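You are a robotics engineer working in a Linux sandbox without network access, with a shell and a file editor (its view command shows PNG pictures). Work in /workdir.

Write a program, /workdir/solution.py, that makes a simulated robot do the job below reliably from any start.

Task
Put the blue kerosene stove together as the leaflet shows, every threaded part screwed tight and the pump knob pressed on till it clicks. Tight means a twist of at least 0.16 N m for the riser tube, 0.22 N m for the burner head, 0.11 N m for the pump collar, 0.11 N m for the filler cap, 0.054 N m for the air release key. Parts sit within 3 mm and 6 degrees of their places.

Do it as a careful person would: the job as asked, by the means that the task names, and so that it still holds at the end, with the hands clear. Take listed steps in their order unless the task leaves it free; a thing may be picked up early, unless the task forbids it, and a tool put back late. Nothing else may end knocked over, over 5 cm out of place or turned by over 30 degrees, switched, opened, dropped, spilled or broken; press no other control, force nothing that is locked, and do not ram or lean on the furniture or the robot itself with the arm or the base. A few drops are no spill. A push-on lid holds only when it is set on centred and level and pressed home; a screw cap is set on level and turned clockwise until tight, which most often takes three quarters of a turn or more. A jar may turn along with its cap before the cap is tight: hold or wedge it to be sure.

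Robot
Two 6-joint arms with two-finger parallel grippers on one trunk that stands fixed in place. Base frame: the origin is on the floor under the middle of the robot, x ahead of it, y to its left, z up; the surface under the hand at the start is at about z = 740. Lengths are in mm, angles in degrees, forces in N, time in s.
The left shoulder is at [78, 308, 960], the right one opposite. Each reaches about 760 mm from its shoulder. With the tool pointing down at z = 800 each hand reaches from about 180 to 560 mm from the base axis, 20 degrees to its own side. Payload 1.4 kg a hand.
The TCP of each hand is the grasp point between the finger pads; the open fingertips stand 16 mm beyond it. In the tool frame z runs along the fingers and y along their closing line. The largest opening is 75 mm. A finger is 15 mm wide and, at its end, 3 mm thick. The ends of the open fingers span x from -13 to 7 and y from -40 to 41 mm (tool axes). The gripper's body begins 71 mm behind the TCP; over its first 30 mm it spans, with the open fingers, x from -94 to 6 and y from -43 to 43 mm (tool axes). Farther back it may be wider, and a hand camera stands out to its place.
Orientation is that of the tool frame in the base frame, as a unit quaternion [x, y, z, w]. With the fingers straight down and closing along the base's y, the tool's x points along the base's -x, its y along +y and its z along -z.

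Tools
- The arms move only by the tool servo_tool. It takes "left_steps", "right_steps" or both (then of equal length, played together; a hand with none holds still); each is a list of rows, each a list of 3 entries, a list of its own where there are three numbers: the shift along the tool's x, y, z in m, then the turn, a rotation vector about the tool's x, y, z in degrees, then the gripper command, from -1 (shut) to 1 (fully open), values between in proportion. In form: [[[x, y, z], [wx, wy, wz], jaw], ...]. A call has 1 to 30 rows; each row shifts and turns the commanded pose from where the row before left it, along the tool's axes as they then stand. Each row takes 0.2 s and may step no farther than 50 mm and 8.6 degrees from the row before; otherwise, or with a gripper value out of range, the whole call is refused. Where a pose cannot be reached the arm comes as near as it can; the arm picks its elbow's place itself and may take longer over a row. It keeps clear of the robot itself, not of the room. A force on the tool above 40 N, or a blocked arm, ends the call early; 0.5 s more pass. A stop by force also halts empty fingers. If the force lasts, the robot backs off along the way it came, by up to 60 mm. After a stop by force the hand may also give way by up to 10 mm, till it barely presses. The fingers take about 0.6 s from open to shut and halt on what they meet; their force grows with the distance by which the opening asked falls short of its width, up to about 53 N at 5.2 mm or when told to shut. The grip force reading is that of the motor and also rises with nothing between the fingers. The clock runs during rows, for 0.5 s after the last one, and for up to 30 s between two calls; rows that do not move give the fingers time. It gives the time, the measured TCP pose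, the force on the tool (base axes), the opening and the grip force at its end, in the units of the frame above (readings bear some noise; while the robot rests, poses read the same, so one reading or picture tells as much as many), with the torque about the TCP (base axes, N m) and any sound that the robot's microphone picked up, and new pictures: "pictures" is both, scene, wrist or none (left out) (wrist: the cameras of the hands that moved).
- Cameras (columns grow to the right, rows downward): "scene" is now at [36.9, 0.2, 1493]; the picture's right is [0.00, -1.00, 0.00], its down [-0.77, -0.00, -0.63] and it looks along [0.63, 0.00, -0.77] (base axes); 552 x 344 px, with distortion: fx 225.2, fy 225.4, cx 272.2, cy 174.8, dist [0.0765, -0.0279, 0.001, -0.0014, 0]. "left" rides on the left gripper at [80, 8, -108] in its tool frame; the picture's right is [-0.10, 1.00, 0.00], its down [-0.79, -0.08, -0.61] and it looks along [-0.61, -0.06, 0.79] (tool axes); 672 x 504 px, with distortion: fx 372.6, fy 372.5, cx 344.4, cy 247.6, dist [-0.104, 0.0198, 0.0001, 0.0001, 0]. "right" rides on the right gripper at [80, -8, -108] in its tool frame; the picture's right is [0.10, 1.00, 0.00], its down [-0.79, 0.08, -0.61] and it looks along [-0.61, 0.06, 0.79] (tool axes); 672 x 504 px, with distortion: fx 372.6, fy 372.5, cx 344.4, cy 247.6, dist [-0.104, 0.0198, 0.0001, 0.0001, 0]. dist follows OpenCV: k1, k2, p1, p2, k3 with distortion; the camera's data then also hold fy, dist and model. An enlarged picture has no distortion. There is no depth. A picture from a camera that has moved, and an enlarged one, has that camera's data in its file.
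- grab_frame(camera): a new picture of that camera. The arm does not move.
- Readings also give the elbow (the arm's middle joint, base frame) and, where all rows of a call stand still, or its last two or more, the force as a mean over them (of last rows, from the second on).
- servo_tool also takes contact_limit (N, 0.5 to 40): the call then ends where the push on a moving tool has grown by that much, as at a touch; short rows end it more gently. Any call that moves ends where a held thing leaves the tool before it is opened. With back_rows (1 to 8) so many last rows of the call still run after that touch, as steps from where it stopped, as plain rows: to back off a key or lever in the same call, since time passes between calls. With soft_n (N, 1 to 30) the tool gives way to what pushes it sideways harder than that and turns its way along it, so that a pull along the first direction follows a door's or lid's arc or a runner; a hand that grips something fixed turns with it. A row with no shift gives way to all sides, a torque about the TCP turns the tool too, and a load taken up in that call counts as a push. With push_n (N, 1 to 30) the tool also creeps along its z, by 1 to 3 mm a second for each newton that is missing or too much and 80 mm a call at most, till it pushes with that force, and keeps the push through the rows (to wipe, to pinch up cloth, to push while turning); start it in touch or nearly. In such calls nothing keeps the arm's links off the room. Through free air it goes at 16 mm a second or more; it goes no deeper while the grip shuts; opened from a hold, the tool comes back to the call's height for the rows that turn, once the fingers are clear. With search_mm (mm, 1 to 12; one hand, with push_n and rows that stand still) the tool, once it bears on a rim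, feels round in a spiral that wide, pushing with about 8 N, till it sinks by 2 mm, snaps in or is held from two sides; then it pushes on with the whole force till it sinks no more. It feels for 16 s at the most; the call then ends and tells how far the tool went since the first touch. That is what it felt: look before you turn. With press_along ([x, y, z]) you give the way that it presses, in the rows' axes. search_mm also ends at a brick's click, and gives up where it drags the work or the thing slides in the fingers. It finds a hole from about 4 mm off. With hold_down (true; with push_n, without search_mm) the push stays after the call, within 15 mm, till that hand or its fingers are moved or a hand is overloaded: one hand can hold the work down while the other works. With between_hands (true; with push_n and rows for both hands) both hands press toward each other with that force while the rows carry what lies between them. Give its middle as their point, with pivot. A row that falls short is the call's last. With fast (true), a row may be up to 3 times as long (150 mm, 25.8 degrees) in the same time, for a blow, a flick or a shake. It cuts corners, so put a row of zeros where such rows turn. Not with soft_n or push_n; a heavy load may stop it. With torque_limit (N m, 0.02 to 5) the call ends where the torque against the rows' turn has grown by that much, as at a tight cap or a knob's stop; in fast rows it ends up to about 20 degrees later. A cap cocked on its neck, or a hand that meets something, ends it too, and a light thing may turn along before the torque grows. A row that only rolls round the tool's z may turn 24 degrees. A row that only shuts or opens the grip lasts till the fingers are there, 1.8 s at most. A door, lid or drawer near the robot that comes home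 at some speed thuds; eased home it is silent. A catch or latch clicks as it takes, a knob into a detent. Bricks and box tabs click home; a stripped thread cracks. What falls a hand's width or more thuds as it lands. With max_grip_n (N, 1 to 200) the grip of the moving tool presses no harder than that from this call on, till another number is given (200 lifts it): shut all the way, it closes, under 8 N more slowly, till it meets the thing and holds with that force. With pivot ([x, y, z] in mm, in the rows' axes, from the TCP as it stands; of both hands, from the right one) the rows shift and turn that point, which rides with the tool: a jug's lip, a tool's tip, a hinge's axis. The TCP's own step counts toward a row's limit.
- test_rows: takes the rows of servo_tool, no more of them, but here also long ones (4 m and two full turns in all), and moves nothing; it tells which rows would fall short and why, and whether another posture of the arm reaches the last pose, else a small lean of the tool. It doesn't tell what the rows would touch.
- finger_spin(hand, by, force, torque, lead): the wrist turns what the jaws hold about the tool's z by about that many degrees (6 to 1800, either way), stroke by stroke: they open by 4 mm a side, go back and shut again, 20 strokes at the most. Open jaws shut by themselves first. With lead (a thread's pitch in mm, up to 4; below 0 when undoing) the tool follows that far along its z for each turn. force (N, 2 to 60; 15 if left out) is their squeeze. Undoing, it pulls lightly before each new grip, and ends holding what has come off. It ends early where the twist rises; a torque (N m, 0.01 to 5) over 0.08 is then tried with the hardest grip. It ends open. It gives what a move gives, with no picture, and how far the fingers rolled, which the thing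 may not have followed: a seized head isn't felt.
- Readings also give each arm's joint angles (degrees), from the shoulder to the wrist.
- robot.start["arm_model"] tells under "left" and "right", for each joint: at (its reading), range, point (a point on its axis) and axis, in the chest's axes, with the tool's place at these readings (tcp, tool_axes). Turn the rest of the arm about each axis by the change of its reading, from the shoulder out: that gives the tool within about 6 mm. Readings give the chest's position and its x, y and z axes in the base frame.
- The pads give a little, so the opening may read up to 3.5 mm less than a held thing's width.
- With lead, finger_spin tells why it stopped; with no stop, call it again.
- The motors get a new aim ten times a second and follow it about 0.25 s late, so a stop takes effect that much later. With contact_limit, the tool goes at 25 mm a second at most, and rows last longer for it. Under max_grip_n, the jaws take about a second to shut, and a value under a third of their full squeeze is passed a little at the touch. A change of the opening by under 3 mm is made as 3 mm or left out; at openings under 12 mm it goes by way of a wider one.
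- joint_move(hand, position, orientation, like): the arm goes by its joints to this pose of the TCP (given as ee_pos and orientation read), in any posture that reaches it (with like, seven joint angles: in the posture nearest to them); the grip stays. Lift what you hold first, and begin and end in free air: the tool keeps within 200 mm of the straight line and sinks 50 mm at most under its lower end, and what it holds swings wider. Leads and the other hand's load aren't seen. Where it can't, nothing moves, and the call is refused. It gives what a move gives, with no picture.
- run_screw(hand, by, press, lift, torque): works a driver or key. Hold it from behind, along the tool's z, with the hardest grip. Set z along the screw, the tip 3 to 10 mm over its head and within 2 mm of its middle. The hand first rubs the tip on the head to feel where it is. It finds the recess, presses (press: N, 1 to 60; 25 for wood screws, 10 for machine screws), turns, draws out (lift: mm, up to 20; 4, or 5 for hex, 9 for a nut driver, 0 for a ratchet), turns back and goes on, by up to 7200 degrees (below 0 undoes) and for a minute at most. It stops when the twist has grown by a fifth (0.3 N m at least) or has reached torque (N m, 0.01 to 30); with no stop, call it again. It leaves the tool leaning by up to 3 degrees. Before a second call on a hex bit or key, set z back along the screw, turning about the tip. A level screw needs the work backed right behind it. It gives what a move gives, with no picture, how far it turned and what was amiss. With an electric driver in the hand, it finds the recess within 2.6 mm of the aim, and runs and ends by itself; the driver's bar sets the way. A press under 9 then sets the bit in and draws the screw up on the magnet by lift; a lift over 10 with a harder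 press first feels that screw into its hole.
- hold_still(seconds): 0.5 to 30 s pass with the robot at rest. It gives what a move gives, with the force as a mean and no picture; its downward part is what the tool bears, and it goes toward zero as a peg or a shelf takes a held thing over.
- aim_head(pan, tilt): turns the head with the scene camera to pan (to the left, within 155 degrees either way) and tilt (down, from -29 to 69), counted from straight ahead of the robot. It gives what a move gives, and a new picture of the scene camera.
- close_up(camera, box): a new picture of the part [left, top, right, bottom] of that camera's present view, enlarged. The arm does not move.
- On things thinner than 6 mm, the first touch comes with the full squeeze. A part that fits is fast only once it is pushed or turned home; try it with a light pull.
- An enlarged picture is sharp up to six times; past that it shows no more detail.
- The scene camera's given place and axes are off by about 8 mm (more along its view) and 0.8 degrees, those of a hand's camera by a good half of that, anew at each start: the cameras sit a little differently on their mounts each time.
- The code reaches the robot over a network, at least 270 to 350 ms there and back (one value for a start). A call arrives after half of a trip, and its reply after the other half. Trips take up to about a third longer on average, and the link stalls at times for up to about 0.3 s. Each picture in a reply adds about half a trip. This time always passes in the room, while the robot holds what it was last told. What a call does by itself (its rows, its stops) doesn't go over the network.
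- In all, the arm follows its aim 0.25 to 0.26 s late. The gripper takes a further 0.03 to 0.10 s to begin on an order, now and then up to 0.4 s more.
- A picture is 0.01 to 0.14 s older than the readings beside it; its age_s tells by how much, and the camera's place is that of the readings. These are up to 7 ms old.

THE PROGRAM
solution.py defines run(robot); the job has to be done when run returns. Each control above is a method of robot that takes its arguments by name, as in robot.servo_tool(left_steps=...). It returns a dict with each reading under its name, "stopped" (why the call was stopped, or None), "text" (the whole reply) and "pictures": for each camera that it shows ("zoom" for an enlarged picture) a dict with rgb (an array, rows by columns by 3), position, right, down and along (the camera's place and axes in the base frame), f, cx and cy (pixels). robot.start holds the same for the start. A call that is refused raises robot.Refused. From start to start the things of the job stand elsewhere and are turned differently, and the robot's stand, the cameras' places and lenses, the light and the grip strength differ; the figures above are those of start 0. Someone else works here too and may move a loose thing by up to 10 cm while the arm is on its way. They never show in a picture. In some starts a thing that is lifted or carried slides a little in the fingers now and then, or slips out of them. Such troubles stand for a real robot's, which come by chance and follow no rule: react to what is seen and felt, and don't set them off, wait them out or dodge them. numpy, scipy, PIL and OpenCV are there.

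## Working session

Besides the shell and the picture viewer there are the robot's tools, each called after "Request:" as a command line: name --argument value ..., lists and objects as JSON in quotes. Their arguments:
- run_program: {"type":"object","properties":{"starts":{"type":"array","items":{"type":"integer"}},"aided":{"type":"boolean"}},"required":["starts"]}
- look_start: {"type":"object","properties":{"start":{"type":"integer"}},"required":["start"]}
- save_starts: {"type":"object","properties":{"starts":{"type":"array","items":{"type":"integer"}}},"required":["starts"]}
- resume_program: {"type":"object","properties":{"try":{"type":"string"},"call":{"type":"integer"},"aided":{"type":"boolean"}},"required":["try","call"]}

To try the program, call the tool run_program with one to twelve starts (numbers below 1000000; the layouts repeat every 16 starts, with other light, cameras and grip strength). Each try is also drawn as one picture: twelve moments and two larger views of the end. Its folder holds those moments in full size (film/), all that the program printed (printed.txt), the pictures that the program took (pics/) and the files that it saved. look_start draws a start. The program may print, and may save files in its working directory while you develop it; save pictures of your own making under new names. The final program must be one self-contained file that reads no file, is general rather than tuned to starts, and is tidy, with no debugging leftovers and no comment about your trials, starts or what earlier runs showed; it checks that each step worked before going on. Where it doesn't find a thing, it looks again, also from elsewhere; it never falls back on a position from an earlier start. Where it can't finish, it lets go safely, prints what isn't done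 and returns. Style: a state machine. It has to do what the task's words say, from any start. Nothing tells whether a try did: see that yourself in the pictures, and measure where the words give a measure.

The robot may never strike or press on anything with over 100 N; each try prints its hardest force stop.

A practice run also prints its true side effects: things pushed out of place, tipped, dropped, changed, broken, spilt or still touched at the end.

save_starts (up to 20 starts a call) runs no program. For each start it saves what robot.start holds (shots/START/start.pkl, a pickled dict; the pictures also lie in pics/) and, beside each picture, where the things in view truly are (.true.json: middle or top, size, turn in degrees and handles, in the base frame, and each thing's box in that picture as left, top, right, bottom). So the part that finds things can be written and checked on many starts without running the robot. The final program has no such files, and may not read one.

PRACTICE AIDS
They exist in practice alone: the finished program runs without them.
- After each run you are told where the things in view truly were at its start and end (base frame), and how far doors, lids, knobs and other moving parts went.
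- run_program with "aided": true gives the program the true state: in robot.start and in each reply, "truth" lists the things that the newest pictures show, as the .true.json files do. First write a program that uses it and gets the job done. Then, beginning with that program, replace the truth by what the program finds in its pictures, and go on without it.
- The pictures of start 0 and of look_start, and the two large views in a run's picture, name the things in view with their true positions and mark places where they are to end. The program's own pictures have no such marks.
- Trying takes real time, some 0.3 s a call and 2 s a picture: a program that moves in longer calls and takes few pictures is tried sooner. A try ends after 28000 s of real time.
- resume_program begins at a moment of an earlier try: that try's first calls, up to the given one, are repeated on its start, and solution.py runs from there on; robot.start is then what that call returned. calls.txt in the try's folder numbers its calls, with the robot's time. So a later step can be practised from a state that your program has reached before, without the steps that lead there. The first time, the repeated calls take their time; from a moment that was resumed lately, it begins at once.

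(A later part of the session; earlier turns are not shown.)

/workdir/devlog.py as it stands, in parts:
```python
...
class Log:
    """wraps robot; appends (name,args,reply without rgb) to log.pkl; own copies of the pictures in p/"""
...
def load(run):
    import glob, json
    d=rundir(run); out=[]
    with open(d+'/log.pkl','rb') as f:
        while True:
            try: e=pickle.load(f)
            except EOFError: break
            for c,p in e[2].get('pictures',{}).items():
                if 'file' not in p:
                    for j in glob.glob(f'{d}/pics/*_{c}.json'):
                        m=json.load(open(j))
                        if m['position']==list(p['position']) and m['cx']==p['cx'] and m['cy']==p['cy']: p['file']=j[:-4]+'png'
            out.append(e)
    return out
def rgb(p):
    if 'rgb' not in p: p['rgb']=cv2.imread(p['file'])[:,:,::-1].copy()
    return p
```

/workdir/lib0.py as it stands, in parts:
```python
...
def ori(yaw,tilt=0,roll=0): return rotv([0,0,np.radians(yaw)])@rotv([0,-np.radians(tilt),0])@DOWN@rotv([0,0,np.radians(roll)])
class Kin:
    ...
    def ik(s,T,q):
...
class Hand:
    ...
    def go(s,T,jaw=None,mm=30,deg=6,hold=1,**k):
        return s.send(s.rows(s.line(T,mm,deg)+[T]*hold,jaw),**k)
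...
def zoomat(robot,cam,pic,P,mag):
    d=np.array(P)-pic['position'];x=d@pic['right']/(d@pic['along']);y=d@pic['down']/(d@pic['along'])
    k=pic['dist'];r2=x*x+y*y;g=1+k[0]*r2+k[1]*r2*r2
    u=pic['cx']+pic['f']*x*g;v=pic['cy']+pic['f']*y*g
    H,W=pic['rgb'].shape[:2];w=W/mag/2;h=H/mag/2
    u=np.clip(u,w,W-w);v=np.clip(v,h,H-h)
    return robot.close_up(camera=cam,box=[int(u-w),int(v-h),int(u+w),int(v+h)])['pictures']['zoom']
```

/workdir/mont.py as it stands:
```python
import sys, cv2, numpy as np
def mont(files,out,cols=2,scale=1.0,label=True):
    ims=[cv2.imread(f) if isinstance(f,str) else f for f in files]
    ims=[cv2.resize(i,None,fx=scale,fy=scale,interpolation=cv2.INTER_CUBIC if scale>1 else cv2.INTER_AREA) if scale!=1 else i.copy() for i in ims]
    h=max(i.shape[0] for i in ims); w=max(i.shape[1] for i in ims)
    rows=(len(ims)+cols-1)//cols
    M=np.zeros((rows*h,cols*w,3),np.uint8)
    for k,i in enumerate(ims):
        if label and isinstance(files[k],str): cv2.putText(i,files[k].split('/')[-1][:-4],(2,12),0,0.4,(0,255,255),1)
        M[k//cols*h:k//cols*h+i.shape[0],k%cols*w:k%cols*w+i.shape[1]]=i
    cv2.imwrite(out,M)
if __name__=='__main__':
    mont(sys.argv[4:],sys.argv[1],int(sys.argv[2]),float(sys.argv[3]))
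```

View /workdir/v/a.png

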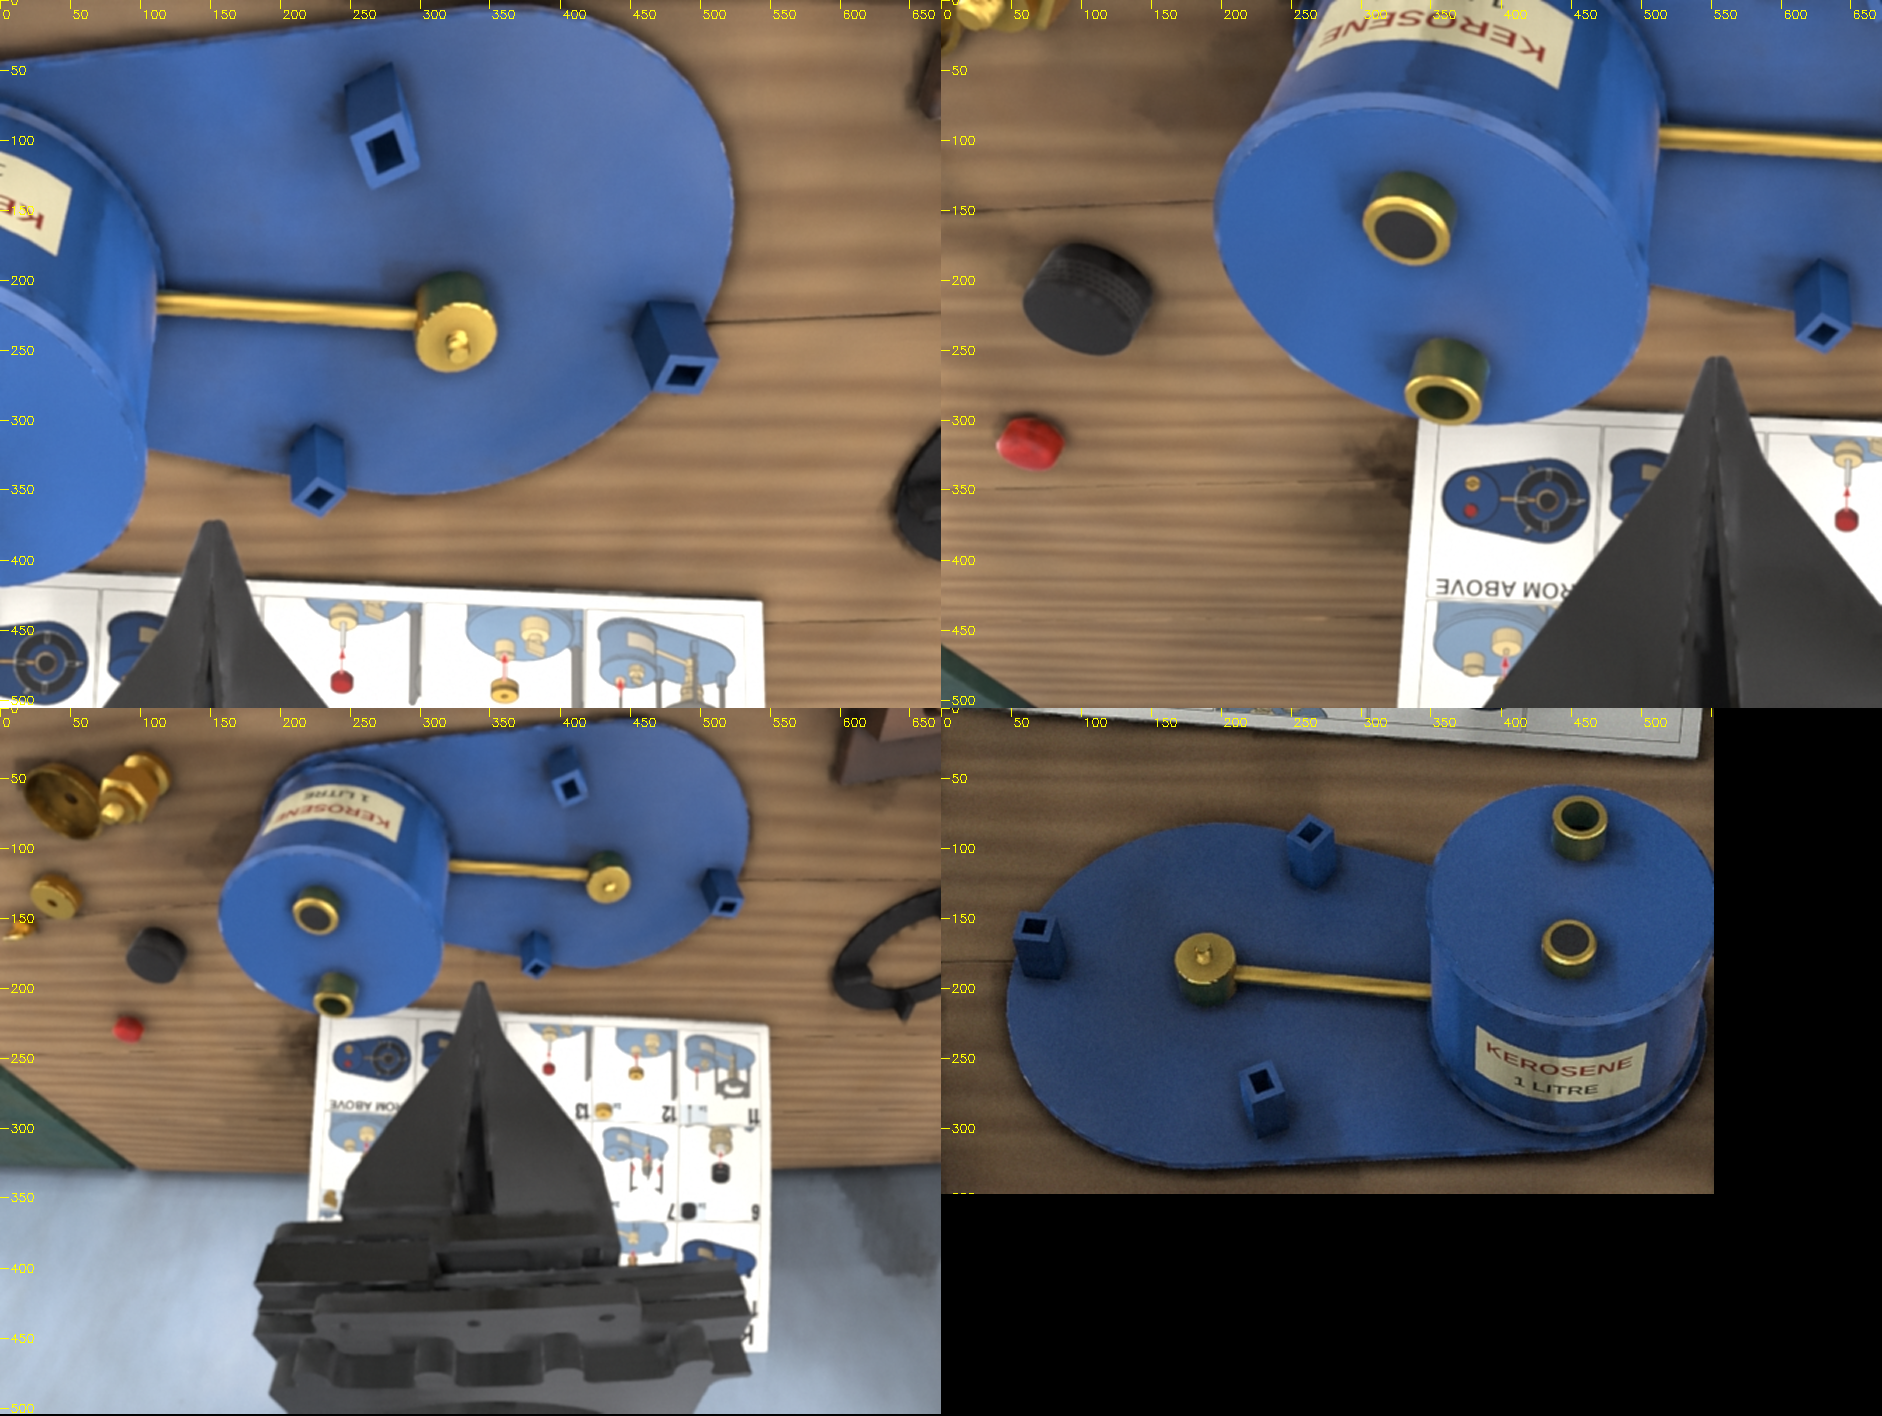

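```bash
mkdir -p /workdir/src; cd /workdir/src; cat > a_geom.py <<'EOF'
import math

import cv2
import numpy as np
from scipy.spatial.transform import Rotation


# ---------------------------------------------------------------------------
# Rigid-body helpers (millimetres; degrees unless a name says otherwise)
# ---------------------------------------------------------------------------

UP = np.array([0.0, 0.0, 1.0])
TOOL_DOWN = np.diag([-1.0, 1.0, -1.0])


def vec(*values):
    return np.array(values, float)


def norm(v):
    return float(np.linalg.norm(v))


def unit(v):
    return v / (np.linalg.norm(v, axis=-1, keepdims=True) + 1e-12)


def wrap(angle, period=360.0):
    return (angle + period / 2) % period - period / 2


def heading(v):
    return math.degrees(math.atan2(v[1], v[0]))


def toward(angle):
    return vec(math.cos(math.radians(angle)), math.sin(math.radians(angle)), 0)


def turn(rotation_vector):
    return cv2.Rodrigues(np.radians(np.asarray(rotation_vector, float)))[0]


def turn_of(matrix):
    return np.degrees(Rotation.from_matrix(matrix).as_rotvec())


def pose(position=(0, 0, 0), rotation=None):
    matrix = np.eye(4)
    matrix[:3, 3] = position
    if rotation is not None:
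        matrix[:3, :3] = rotation
    return matrix


def flat_pose(position, yaw=0.0):
    return pose(position, turn([0, 0, yaw]))


def inverse(frame):
    return pose(-frame[:3, :3].T @ frame[:3, 3], frame[:3, :3].T)


def apply(frame, points):
    return np.asarray(points, float) @ frame[:3, :3].T + frame[:3, 3]


def shifted(frame, offset):
    return pose(frame[:3, 3] + offset, frame[:3, :3])


def nudged(frame, twist, centre=None):
    """The frame moved by twist (shift, rotation vector), turning about centre."""
    centre = frame[:3, 3] if centre is None else centre
    rotation = turn(twist[3:])
    return pose(centre + twist[:3] + rotation @ (frame[:3, 3] - centre), rotation @ frame[:3, :3])


def twist_between(start, end):
    return np.r_[end[:3, 3] - start[:3, 3], turn_of(end[:3, :3] @ start[:3, :3].T)]


def lean_of(frame):
    return math.degrees(math.acos(np.clip(frame[2, 2], -1, 1)))


def tool_axes(yaw, pitch=0.0, roll=0.0):
    """Fingers down, looking along yaw, then tipped forward by pitch and rolled."""
    return turn([0, 0, yaw]) @ turn([0, -pitch, 0]) @ TOOL_DOWN @ turn([0, 0, roll])
EOF
cat > b_vision.py <<'EOF'
from a_geom import *


# ---------------------------------------------------------------------------
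# Pictures, solid models, and fitting the edges of a model to a picture
# ---------------------------------------------------------------------------

NOTHING, WOOD, BLUE, BRASS, STEEL, BLACK, RED, GREY, HOLE, DARK_WOOD = range(10)
HUES = unit(np.array([[1, 1, 1], [150, 110, 76], [50, 90, 165], [190, 150, 50], [150, 156, 165], [1, 1, 1],
                      [170, 38, 40], [1, 1, 1], [1, 1, 1], [75, 52, 42]], float))
SHADES = np.array([0, 1, 1, 1, 1, 0.25, 1, 0.45, 0.1, 0.45])


class View:
    """A picture with its lens; frame is the camera's pose (x right, y down, z along)."""

    def __init__(self, picture):
        self.rgb = picture['rgb']
        self.height, self.width = self.rgb.shape[:2]
        self.focal = vec(picture['f'], picture.get('fy', picture['f']))
        self.centre = vec(picture['cx'] - 0.5, picture['cy'] - 0.5)
        self.lens = np.array(picture.get('dist', np.zeros(5)), float)
        axes = np.c_[picture['right'], picture['down'], picture['along']]
        self.told = pose(picture['position'], Rotation.from_matrix(axes).as_matrix())
        self.frame = self.told
        self.smooth = cv2.GaussianBlur(self.rgb.astype(np.float32), (0, 0), 0.8)

    @property
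    def eye(self):
        return self.frame[:3, 3]

    def project(self, points):
        local = (np.asarray(points, float) - self.eye) @ self.frame[:3, :3]
        depth = np.maximum(local[..., 2], 1.0)
        x, y = local[..., 0] / depth, local[..., 1] / depth
        k1, k2, p1, p2, _ = self.lens
        r2 = np.minimum(x * x + y * y, 2.6)
        gain = 1 + k1 * r2 + k2 * r2 * r2
        bent = np.stack([x * gain + 2 * p1 * x * y + p2 * (r2 + 2 * x * x),
                         y * gain + 2 * p2 * x * y + p1 * (r2 + 2 * y * y)], -1)
        return bent * self.focal + self.centre

    def rays(self, pixels):
        flat = ((np.asarray(pixels, float) - self.centre) / self.focal).reshape(-1, 1, 2)
        if self.lens.any():
            flat = cv2.undistortPoints(flat, np.eye(3), self.lens)
        flat = flat.reshape(-1, 2)
        return unit(np.c_[flat, np.ones(len(flat))]) @ self.frame[:3, :3].T

    def on_level(self, pixels, height):
        rays = self.rays(pixels)
        return self.eye + rays * ((height - self.eye[2]) / np.minimum(rays[:, 2], -1e-3))[:, None]

    def holds(self, pixels, border=0):
        return ((pixels >= border) & (pixels <= vec(self.width, self.height) - 1 - border)).all(-1)

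    def colours(self, pixels):
        grid = np.asarray(pixels, np.float32).reshape(len(pixels), -1, 2)
        found = cv2.remap(self.smooth, grid, None, cv2.INTER_LINEAR, borderMode=cv2.BORDER_REPLICATE)
        return found.reshape(np.shape(pixels)[:-1] + (3,))


def spread(length, step):
    count = max(int(length / step), 1)
    return (np.arange(count) + 0.5) / count


class Lathe:
    """A turned shape about an upright axis. The profile (r, z) runs from the bottom outward, up and inward."""

    def __init__(self, profile, material, at=(0, 0, 0), rims=None):
        self.profile, self.material, self.at = np.array(profile, float), material, vec(*at)
        self.rims = range(len(profile)) if rims is None else rims
        low, high = self.profile[:, 1].min(), self.profile[:, 1].max()
        self.middle = self.at + UP * (low + high) / 2
        self.reach = math.hypot(self.profile[:, 0].max(), (high - low) / 2)

    def edges(self, eye, step):
        """Points and directions of the rims and of the outline seen from eye."""
        eye = eye - self.at
        points, tangents = [np.zeros((0, 3))], [np.zeros((0, 3))]
        for r, z in self.profile[list(self.rims)]:
            if r > 0:
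                angle = 2 * np.pi * spread(max(2 * np.pi * r, 16 * step), step)
                points.append(np.c_[r * np.cos(angle), r * np.sin(angle), np.full(len(angle), z)])
                tangents.append(np.c_[-np.sin(angle), np.cos(angle), 0 * angle])
        for (r0, z0), (r1, z1) in zip(self.profile, self.profile[1:]):
            if z1 - z0 < 1.5:
                continue
            cosine = (r0 + (r1 - r0) * (eye[2] - z0) / (z1 - z0)) / max(math.hypot(*eye[:2]), 1e-6)
            for side in (-1, 1) if abs(cosine) < 1 else ():
                outward = toward(heading(eye) + side * math.degrees(math.acos(cosine)))
                start, run = outward * r0 + UP * z0, outward * (r1 - r0) + UP * (z1 - z0)
                along = spread(norm(run), step)
                points.append(start + along[:, None] * run)
                tangents.append(np.tile(unit(run), (len(along), 1)))
        return np.concatenate(points) + self.at, np.concatenate(tangents)

    def depth(self, eye, rays):
        eye = eye - self.at
        square, mixed, start = (rays[:, :2] ** 2).sum(1), rays[:, :2] @ eye[:2], eye[:2] @ eye[:2]
        nearest = np.full(len(rays), np.inf)
        for (r0, z0), (r1, z1) in zip(self.profile, self.profile[1:]):
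            if abs(z1 - z0) < 1e-6:
                t = (z0 - eye[2]) / rays[:, 2]
                r2 = start + 2 * mixed * t + square * t * t
                trials = [(t, (r2 >= min(r0, r1) ** 2) & (r2 <= max(r0, r1) ** 2))]
            else:
                slope = (r1 - r0) / (z1 - z0)
                base, growth = r0 + slope * (eye[2] - z0), slope * rays[:, 2]
                a, b = square - growth ** 2, mixed - base * growth
                root = np.sqrt(b * b - a * (start - base ** 2))
                trials = [(t, abs(eye[2] + t * rays[:, 2] - (z0 + z1) / 2) <= abs(z1 - z0) / 2)
                          for t in ((-b - root) / a, (-b + root) / a)]
            for t, hit in trials:
                nearest = np.where(hit & (t > 0) & (t < nearest), t, nearest)
        return nearest


class Prism:
    """A convex outline (anticlockwise) drawn out from low to high along the z axis of frame."""

    def __init__(self, outline, low, high, material, frame=None, uprights=True):
        self.material, self.uprights = material, uprights
        frame = np.eye(4) if frame is None else frame
        outline = np.array(outline, float)
        self.bottom, self.top = (apply(frame, np.c_[outline, np.full(len(outline), z)]) for z in (low, high))
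        axis = frame[:3, 2]
        sides = unit(np.cross(np.roll(self.top, -1, 0) - self.top, axis))
        self.normals = np.vstack([sides, axis, -axis])
        self.offsets = np.r_[(sides * self.top).sum(1), self.top[0] @ axis, -self.bottom[0] @ axis]
        corners = np.vstack([self.bottom, self.top])
        self.middle = corners.mean(0)
        self.reach = np.linalg.norm(corners - self.middle, axis=1).max()

    def edges(self, eye, step):
        lines = [(ring[i - 1], ring[i]) for ring in (self.bottom, self.top) for i in range(len(ring))]
        lines += list(zip(self.bottom, self.top)) if self.uprights else []
        points, tangents = [], []
        for start, end in lines:
            along = spread(norm(end - start), step)
            points.append(start + along[:, None] * (end - start))
            tangents.append(np.tile(unit(end - start), (len(along), 1)))
        return np.concatenate(points), np.concatenate(tangents)

    def depth(self, eye, rays):
        closing = rays @ self.normals.T
        t = (self.offsets - self.normals @ eye) / closing
        enter, leave = np.where(closing < 0, t, 0).max(1), np.where(closing >= 0, t, np.inf).min(1)
        return np.where(enter < leave, enter, np.inf)


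def block(x, y, z, material, frame=None):
    return Prism([(x[0], y[0]), (x[1], y[0]), (x[1], y[1]), (x[0], y[1])], z[0], z[1], material, frame)


def cast(scene, eye, rays, table):
    """Depth and material of what the rays meet first; scene is a list of (shapes, frame)."""
    with np.errstate(all='ignore'):
        depth = np.where(rays[:, 2] < 0, (table - eye[2]) / rays[:, 2], np.inf)
        material = np.where(np.isfinite(depth), WOOD, NOTHING)
        for shapes, frame in scene:
            local_eye, local_rays = apply(inverse(frame), eye), rays @ frame[:3, :3]
            for shape in shapes:
                gap = shape.middle - local_eye
                near = np.flatnonzero(gap @ gap - (local_rays @ gap) ** 2 <= shape.reach ** 2)
                if len(near):
                    found = shape.depth(local_eye, local_rays[near])
                    closer = found < depth[near]
                    depth[near[closer]], material[near[closer]] = found[closer], shape.material
    return depth, material


class Edges:
    """The visible edge points of a body in one view, with how strongly the picture shows an edge beside each."""

    def __init__(self, view, shapes, frame, others, table, span, spacing=5.0):
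        self.view = view
        eye = apply(inverse(frame), view.eye)
        parts = [s.edges(eye, max(spacing * norm(s.middle - eye) / view.focal[0], 0.3)) for s in shapes]
        local, tangents = (np.concatenate(column) for column in zip(*parts))
        points, tangents = apply(frame, local), tangents @ frame[:3, :3].T
        pixels = view.project(points)
        index = np.flatnonzero(view.holds(pixels, 3) & ((points - view.eye) @ view.frame[:3, 2] > 20))
        scene = [(shapes, frame)] + others
        sight = points[index] - view.eye
        depth, _ = cast(scene, view.eye, unit(sight), table - 0.5)
        self.index = index = index[depth > np.linalg.norm(sight, axis=1) - 0.5]
        self.local, self.pixels = local[index], pixels[index]
        along = unit(view.project(points[index] + 0.2 * tangents[index]) - self.pixels)
        self.normals = np.c_[-along[:, 1], along[:, 0]]
        self.offsets = np.arange(-span, span + 0.01, 0.5 if span <= 8 else 1.0)
        self.strength = np.zeros((len(index), len(self.offsets)))
        self.outline = np.zeros(len(index), bool)
        if len(index):
            before, after = (cast(scene, view.eye, view.rays(self.pixels + side * self.normals), table)[1]
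                             for side in (-1.5, 1.5))
            self.measure(along, before, after)

    def measure(self, along, before, after):
        line = self.pixels[:, None] + self.offsets[:, None] * self.normals[:, None]
        colours = sum(self.view.colours(line + shift * along[:, None]) for shift in (-1.5, 0, 1.5)) / 3
        light = np.linalg.norm(colours, axis=2) + 25
        step = self.offsets[1] - self.offsets[0]
        change = np.linalg.norm(np.gradient(colours, step, axis=1), axis=2) / light.mean(1, keepdims=True)
        hue_change = np.gradient(colours / light[..., None], step, axis=1)
        expected = HUES[after] - HUES[before]
        contrast = np.linalg.norm(expected, axis=1)
        by_hue = np.maximum((hue_change * unit(expected)[:, None]).sum(2), 0) / np.maximum(contrast, 0.2)[:, None]
        shading = np.log((SHADES[after] + 0.01) / (SHADES[before] + 0.01)) * (before != NOTHING) * (after != NOTHING)
        brightening = np.gradient(np.log(light), step, axis=1)
        by_shade = np.maximum(brightening * np.sign(shading)[:, None], 0) * (abs(shading) > 0.7)[:, None]
        self.outline = (contrast > 0.1) & (before != NOTHING) & (after != NOTHING) | (abs(shading) > 0.7)
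        told_apart = np.sqrt(change * (by_hue * (contrast > 0.1)[:, None] + 0.5 * by_shade))
        self.strength = np.where(self.outline[:, None], told_apart, 0.5 * change) * self.view.holds(line, 1)

    def shift(self, frame):
        """How far the points of the body at frame have moved across their edges, in pixels."""
        return ((self.view.project(apply(frame, self.local)) - self.pixels) * self.normals).sum(1)

    def targets(self, shift, blur):
        """Where each edge lies in the picture, looking about blur pixels around shift, and the trust in it."""
        window = np.exp(-0.5 * ((self.offsets - shift[:, None]) / blur) ** 2)
        peak = (self.strength * window).argmax(1)
        near = np.exp(-0.5 * ((self.offsets - self.offsets[peak, None]) / 1.5) ** 2) * self.strength ** 3 + 1e-15
        target = (near * self.offsets).sum(1) / near.sum(1)
        height = self.strength[np.arange(len(peak)), peak]
        return target, height ** 2 / (height ** 2 + 0.04 ** 2) * np.exp(-0.5 * ((target - shift) / blur) ** 2)
EOF
cd ..; cat > dv.py <<'EOF'
import sys; sys.path.insert(0,'/workdir/src'); sys.path.insert(0,'/workdir')
from b_vision import *
from devlog import load, rgb, rundir
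from mont import mont
np.set_printoptions(precision=2,suppress=True,linewidth=170)
def views(run):
    out=[]
    for n,k,r in load(run):
        for c,p in r.get('pictures',{}).items():
            v=View(rgb(p)); v.cam=k.get('camera',c); v.zoom=c=='zoom'; v.reply=r; v.file=p['file']; v.n=p['n']; out.append(v)
    return out
def draw(v,Es,s=1.0,frames=None,crop=None):
    im=cv2.resize(v.rgb[:,:,::-1],None,fx=s,fy=s,interpolation=cv2.INTER_CUBIC)
    for i,E in enumerate(Es):
        if not len(E.pixels): continue
        px=E.pixels if frames is None else v.project(apply(frames[i],E.local))
        sh=np.zeros(len(px)) if frames is None else E.shift(frames[i])
        t,w=E.targets(sh,1.5)
        for p,ww,o in zip(px,w,E.outline):
            cv2.circle(im,tuple(int(x) for x in((p+0.5)*s-0.5)*16),16 if s<2 else 20,((0,255,0) if o else (255,255,0)) if ww>0.3 else (255,0,255),-1,cv2.LINE_AA,4)
    if crop is not None:
        P=np.concatenate([E.pixels for E in Es]); a=np.maximum(P.min(0)-crop,0)*s; b=(P.max(0)+crop)*s
        im=im[int(a[1]):int(b[1]),int(a[0]):int(b[0])]
    return im
EOF
cat > t1.py <<'EOF'
from dv import *
from scipy.optimize import least_squares
V={v.file.split('/')[-1][:3]:v for v in views(5)}
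obs=[('003','s-',275,108.6),('003','se',489,266.4),('003','s+',227.9,354.3),('003','b',325.7,240.7),('003','st',327.9,250.7),('005','n',332.9,164.3),('005','p',358.6,285),
('031','se',68.6,155.7),('031','s+',264.3,88.6),('031','s-',228.6,265.7),('031','b',188.6,178.6),('031','n',447.9,167.9),('031','p',456.4,77.1),('031','st',187.5,170)]
def pts(x):
    r,zs,zb,zst,nx,ny,nz,px,py=x[:9]
    return {'se':[-r,0,zs],'s+':[r/2,r*.866,zs],'s-':[r/2,-r*.866,zs],'b':[0,0,zb],'st':[0,0,zst],'n':[nx,ny,nz],'p':[px,py,122]}
T=flat_pose(vec(518,37,740)-68.5*toward(-97),-97)
def res(x):
    P=pts(x);o=[]
    for k,n,u,v in obs:
        w=V[k]; w.frame=nudged(w.told,x[9:15] if k=='031' else x[15:21])
        o+=list(w.project(apply(T,P[n]))-[u,v])
    return np.r_[o,x[9:12]/8,x[12:15]/.8,x[15:18]/8,x[18:21]/3]
s=least_squares(res,np.r_[70,35,25,35,165,-30,115,165,30,np.zeros(12)]);print(s.x,s.fun)
EOF
python3 t1.py
```

```text
[ 77.46  43.44  30.81  39.29 163.98 -31.93 117.52 164.56  29.36   5.67  -0.37   0.2    0.77   0.16  -0.03  -7.25  -2.93   4.55  -1.95  -2.25   2.32] [-0.07 -0.21  0.18  0.18  0.27 -0.32 -0.2  -0.25 -0.29  0.54 -0.09 -0.36  0.22  0.47 -0.64 -0.3  -0.29  0.54  0.21 -0.47  0.37 -0.48 -0.12 -0.6   0.28  0.65  0.17  0.68
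  0.71 -0.05  0.02  0.96  0.2  -0.04 -0.91 -0.37  0.57 -0.65 -0.75  0.77]
```

```bash
cd /workdir; cat > fit_tank.py <<'EOF'
from dv import *
import pickle
P0=dict(R1=94,R2=69,d=163,tp=3,rc=63,hc=105,rs=64.5,hs=4,sr=77.5,sz=43,so=8.5,sot=8.5,si=4.6,sit=4.6,rb=15,zb=30,rst=4,zst=39,rp=4.5,zp=16,nx=164,ny=-31,nr=12,ni=8,nz=117,px=164,py=30,pr=12,pi=8.5,pz=122)
def build(p):
    g=type('o',(),p)
    a=math.degrees(math.acos((g.R1-g.R2)/g.d))
    out=[g.R1*toward(t)[:2] for t in np.linspace(a,360-a,50)]+[vec(g.d,0)+g.R2*toward(t)[:2] for t in np.linspace(-a,a,34)]
    S=[Prism(out,0,g.tp,BLUE,uprights=False),
       Lathe([(g.rc,g.tp),(g.rc,g.hc-g.hs),(g.rs,g.hc-g.hs),(g.rs,g.hc),(0,g.hc)],BLUE,(g.d,0,0),rims=[2,3]),
       Lathe([(g.rb,g.tp),(g.rb,g.zb),(0,g.zb)],BRASS),
       Lathe([(g.rst,g.zb),(g.rst,g.zst),(0,g.zst)],BRASS,rims=[]),
       Prism([(g.rp*math.cos(t),g.rp*math.sin(t)) for t in np.arange(8)*np.pi/4+np.pi/8],g.rb-1,g.d-g.rc+1,BRASS,pose((0,0,g.zp),turn([0,90,0]))),
       Lathe([(g.nr,g.hc),(g.nr,g.nz),(0,g.nz)],BRASS,(g.nx,g.ny,0)),
       Lathe([(g.ni,g.nz),(g.ni,g.nz+.02),(0,g.nz+.02)],GREY,(g.nx,g.ny,0),rims=[1]),
       Lathe([(g.pr,g.hc),(g.pr,g.pz),(0,g.pz)],BRASS,(g.px,g.py,0)),
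       Lathe([(g.pi,g.pz),(g.pi,g.pz+.02),(0,g.pz+.02)],HOLE,(g.px,g.py,0),rims=[1])]
    for t in(60,180,300):
        F=flat_pose(g.sr*toward(t),t)
        S+=[block((-g.so,g.so),(-g.sot,g.sot),(g.tp,g.sz),BLUE,F),block((-g.si,g.si),(-g.sit,g.sit),(g.sz,g.sz+.02),HOLE,F)]
    return S
def fingermask(v,E):
    if v.cam=='scene': return np.ones(len(E.pixels),bool)
    r=v.rays(E.pixels)@v.frame[:3,:3]; x=r[:,0]/r[:,2];y=r[:,1]/r[:,2]
    return ~(y>-0.18+1.2*np.abs(x))&(y<0.28)
def alledges(S,v,T,steps):
    eye=apply(inverse(T),v.eye)
    return np.concatenate([s.edges(eye,st)[0] for s,st in zip(S,steps)])
def posefit(vs,S,T,sched,mask=fingermask):
    for span,blurs in sched:
        Es=[Edges(v,S,T,[],T[2,3],span*v.focal[0]/372 if v.cam!='scene' else span,6) for v in vs]
        Ms=[mask(v,E) for v,E in zip(vs,Es)]
        F=T.copy(); c=apply(T,[80,0,40])
        for b in blurs:
            A=np.diag(1/vec(10,10,10,4,4,4)**2);y=-A@twist_between(pose(c),pose(c)@inverse(pose(c))@F@inverse(T)@pose(c))*0
            for v,E,M in zip(vs,Es,Ms):
                if not len(M): continue
                k=v.focal[0]/372 if v.cam!='scene' else 1
                s0=E.shift(F); t,w=E.targets(s0,b*k); w=w*M/(b*k)**2*np.where(E.outline,1,0.3)
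                Jm=np.array([(E.shift(nudged(F,e*0.01,c))-s0)/0.01 for e in np.eye(6)]).T
                A=A+Jm.T@(Jm*w[:,None]);y=y+Jm.T@(w*(t-s0))
            F=nudged(F,np.linalg.solve(A,y),c)
        D=T@inverse(F)
        for v in vs: v.frame=D@v.frame
def groups(V):
    G=[]
    for v in V:
        if G and G[-1][0].cam==v.cam and norm(G[-1][0].told[:3,3]-v.told[:3,3])<1: G[-1].append(v)
        else: G.append([v])
    return G
def bundle(G,p,T,free,build=build,mask=fingermask,span=6,blur=2.0,iters=3,prior=None):
    for it in range(iters):
        S=build(p); Sp=[build({**p,k:p[k]+1e-4}) for k in free]; n=len(free)
        A=np.eye(n+6*len(G))*1e-3;y=np.zeros(len(A)); A[:n,:n]+=np.eye(n)*0.5; ss=sw=0
        for k,(val,sd) in (prior or {}).items():
            i=free.index(k);A[i,i]+=1/sd**2;y[i]+=(val-p[k])/sd**2
        for gi,vs in enumerate(G):
            for v in vs:
                E=Edges(v,S,T,[],T[2,3],span,4)
                if not len(E.pixels): continue
                eye=apply(inverse(T),v.eye); steps=[max(4*norm(s.middle-eye)/v.focal[0],.3) for s in S]
                t,w=E.targets(np.zeros(len(E.pixels)),blur); w=w*mask(v,E)*np.where(E.outline,1,.5)
                N=len(alledges(S,v,T,steps)); Jm=np.zeros((len(t),len(A)))
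                for i,s in enumerate(Sp):
                    L=alledges(s,v,T,steps)
                    if len(L)==N: Jm[:,i]=((v.project(apply(T,L[E.index]))-E.pixels)*E.normals).sum(1)/1e-4
                for i,e in enumerate(np.eye(6)): Jm[:,n+6*gi+i]=E.shift(nudged(T,e*.01))/.01
                A+=Jm.T@(Jm*w[:,None]);y+=Jm.T@(w*t);ss+=(w*t*t).sum();sw+=w.sum()
        x=np.linalg.solve(A,y); sd=np.sqrt(np.diag(np.linalg.inv(A)))
        for i,k in enumerate(free): p[k]+=x[i]
        for gi,vs in enumerate(G):
            D=T@inverse(nudged(T,x[n+6*gi:n+6*gi+6]))
            for v in vs: v.frame=D@v.frame
        print('rms',round(math.sqrt(ss/sw),3),int(sw))
    print(', '.join(f'{k}={p[k]:.2f}' for k in p))
    return p
if __name__=='__main__':
    V=views(5)[3:]; G=groups(V); T=flat_pose(vec(518,37,740)-68.5*toward(-97),-97); p=dict(P0); S=build(p)
    for vs in G:
        posefit(vs[:1] if vs[0].cam!='scene' else vs[1:],S,T,[(40,[20,15,12,10,8]),(16,[8,6,4,3])])
        f=vs[0].frame if vs[0].cam!='scene' else vs[1].frame
        for v in vs: v.frame=f
        posefit(vs,S,T,[(8,[4,3,2,2])])
        print(vs[0].cam,twist_between(vs[0].told,vs[0].frame))
    free=list(p)
    p=bundle(G,p,T,free,span=12,blur=5,iters=3,prior={'R1':(94,.01)})
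    p=bundle(G,p,T,free,span=6,blur=2,iters=4,prior={'R1':(94,.01)})
    for vs in G: print(vs[0].cam,twist_between(vs[0].told,vs[0].frame))
    S=build(p)
    mont([draw(v,[Edges(v,S,T,[],740,6)],1.4) for v in (V[1],V[2],V[10],V[-1])],'v/a.png',2,1)
EOF
time python3 fit_tank.py
```

```text
left [-4.33 16.03 11.06 -4.27 -0.81  0.7 ]
left [-5.41  6.93  1.98 -2.18 -0.76  1.59]
left [-4.62  4.4  12.11 -2.07  0.84  1.49]
right [-19.16  10.57  10.66   2.45  -1.28  -2.3 ]
right [-15.86  21.36   7.05   2.93  -0.59  -2.04]
scene [21.51 32.05 22.35 -0.86  1.98 -1.6 ]
rms 2.481 8989
rms 1.578 10140
rms 1.294 10406
R1=94.00, R2=66.34, d=164.15, tp=2.11, rc=59.75, hc=97.08, rs=61.65, hs=0.75, sr=77.65, sz=36.37, so=8.17, sot=7.14, si=4.84, sit=3.83, rb=13.47, zb=23.62, rst=2.75, zst=39.00, rp=3.94, zp=13.41, nx=164.10, ny=-29.91, nr=10.28, ni=7.51, nz=110.73, px=164.10, py=30.79, pr=11.07, pi=7.58, pz=114.57
rms 0.772 9824
rms 0.74 9884
rms 0.734 9882
rms 0.73 9883
R1=94.00, R2=66.30, d=164.28, tp=2.36, rc=59.79, hc=97.01, rs=61.66, hs=0.54, sr=77.59, sz=36.18, so=8.37, sot=7.39, si=4.84, sit=3.84, rb=13.62, zb=23.71, rst=2.80, zst=39.00, rp=3.94, zp=13.64, nx=164.28, ny=-30.07, nr=10.25, ni=7.52, nz=111.00, px=164.19, py=30.45, pr=11.05, pi=7.58, pz=114.93
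left [-4.65 -3.55 -0.99 -1.91 -1.7   2.52]
left [-7.86 -0.01  0.46 -0.84 -1.01  2.39]
left [-8.48 -0.6   0.35 -1.76 -0.75  2.23]
right [-8.01  4.52 -3.35  3.78 -1.35 -0.73]
right [-7.9   8.46 -0.3   4.65 -0.41 -0.48]
scene [13.75  1.09 -4.08  0.68  0.71 -0.1 ]
real	0m38.971s
user	0m52.445s
sys	0m0.388s
```

View /workdir/v/a.png

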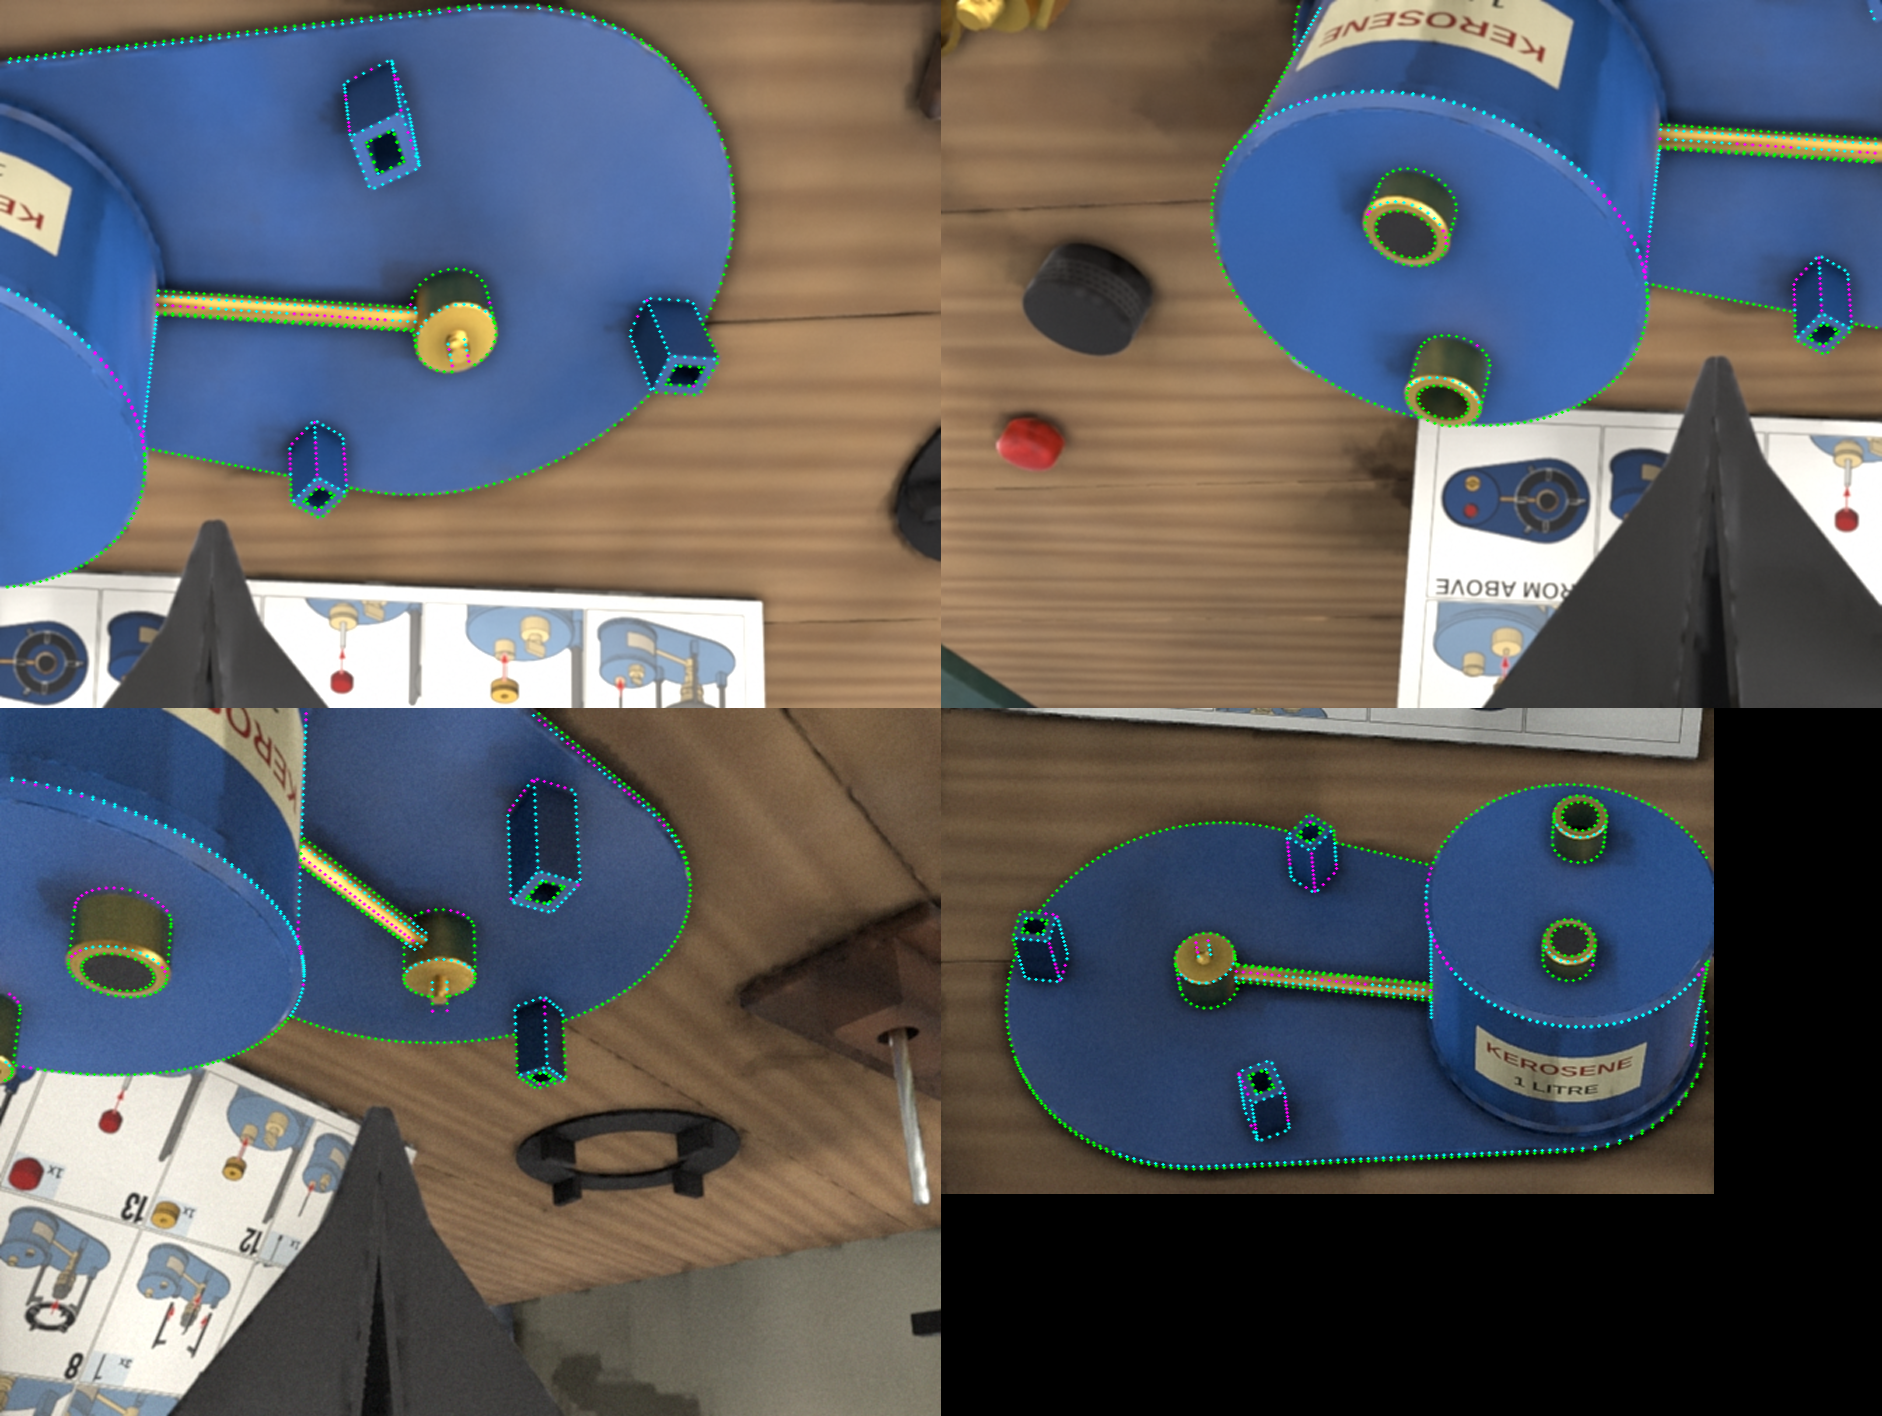

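```bash
cd /workdir
cat > t2.py <<'EOF'
from dv import *
import pickle
ims=[]
for s in range(16):
    d=pickle.load(open(f'shots/{s}/start.pkl','rb')); v=View(d['pictures']['scene'])
    X,Y=np.meshgrid(np.arange(1100,0,-4.),np.arange(900,-900,-4.),indexing='ij')
    im=v.colours(v.project(np.stack([X,Y,X*0+740],-1)))[:,:,::-1]
    im=np.clip(im*1.4,0,255).astype(np.uint8).copy()
    for x in (200,300,400): cv2.line(im,(200,(1100-x)//4),(250,(1100-x)//4),(0,255,255))
    for y in (300,-300): cv2.circle(im,((900-y)//4,(1100-60)//4),120,(0,255,0))
    cv2.putText(im,str(s),(2,14),0,.5,(0,255,255)); ims.append(im)
mont(ims,'v/a.png',4,1)
EOF
python3 t2.py
```

```text
(no output)
```

View /workdir/v/a.png

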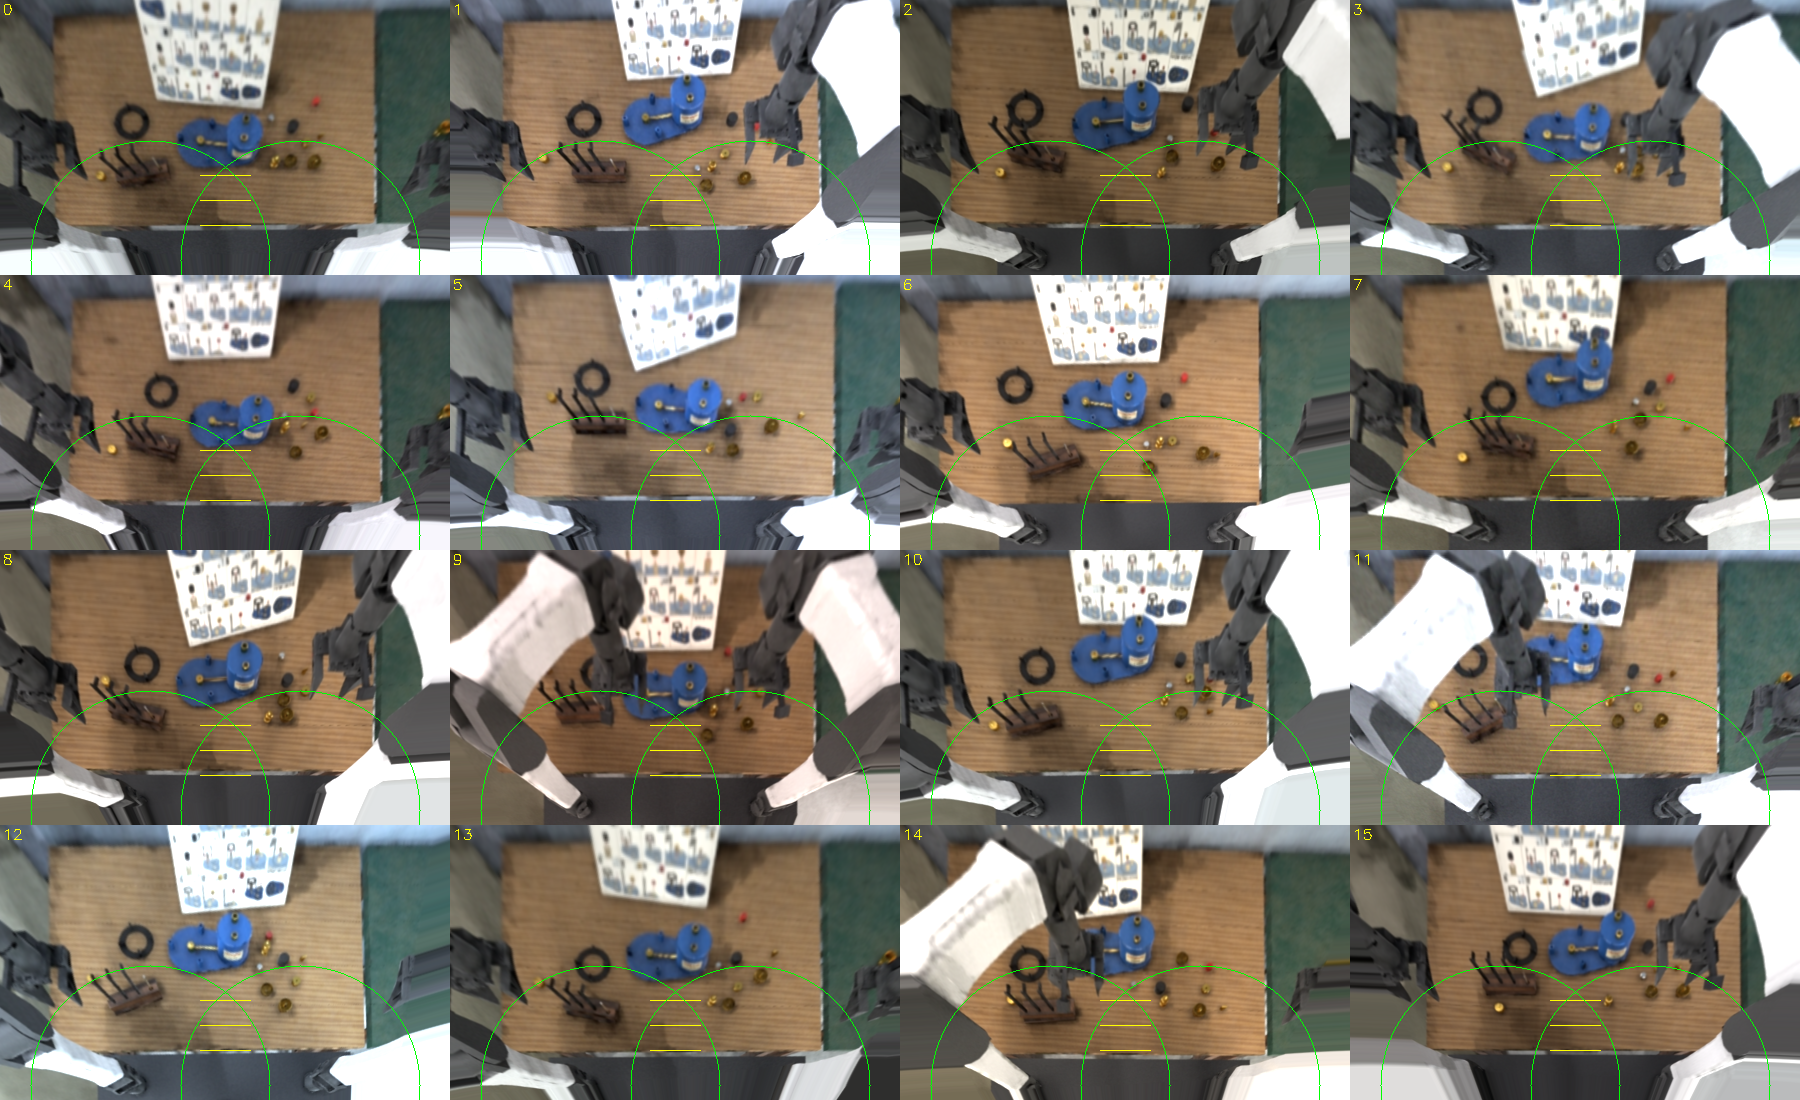

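```bash
cd /workdir
cat > solution.py <<'EOF'
import sys; sys.path.insert(0,'/workdir')
from lib0 import *
from devlog import Log
def run(robot):
    robot=Log(robot)
    L=Hand(robot,'left');R=Hand(robot,'right')
    P=np.array([300,-40,930.])
    R.go(pose(ori(0),P),1,hold=2)
    # left camera looks level along -y at the right fingers
    Rl=ori(-90,70); c=P+[0,260,45]
    T=pose(Rl,c-Rl@[80,0,-108]); print(L.k.ik(T,L.qc))
    L.go(pose(ori(-40,30),[300,250,1000]),1); L.go(T,1,hold=2)
    for yaw,jaw in[(0,1),(30,1),(60,1),(90,1),(90,-1),(130,1),(-45,1)]:
        R.go(pose(ori(yaw),P),jaw,hold=5)
        pic=robot.grab_frame(camera='left')['pictures']['left']
        zoomat(robot,'left',pic,P+[0,0,35],2.2)
        zoomat(robot,'left',pic,P+[0,0,0],5)
    for jaw in(1,0.5,0,-0.5,-0.8,-1):
        R.go(R.cmd,jaw,hold=5); print(jaw,R.last['right_grip_width'],R.last['right_grip_force'])
        pic=robot.grab_frame(camera='right')['pictures']['right']
        robot.close_up(camera='right',box=[200,150,490,368])
EOF
```

```text
(no output)
```

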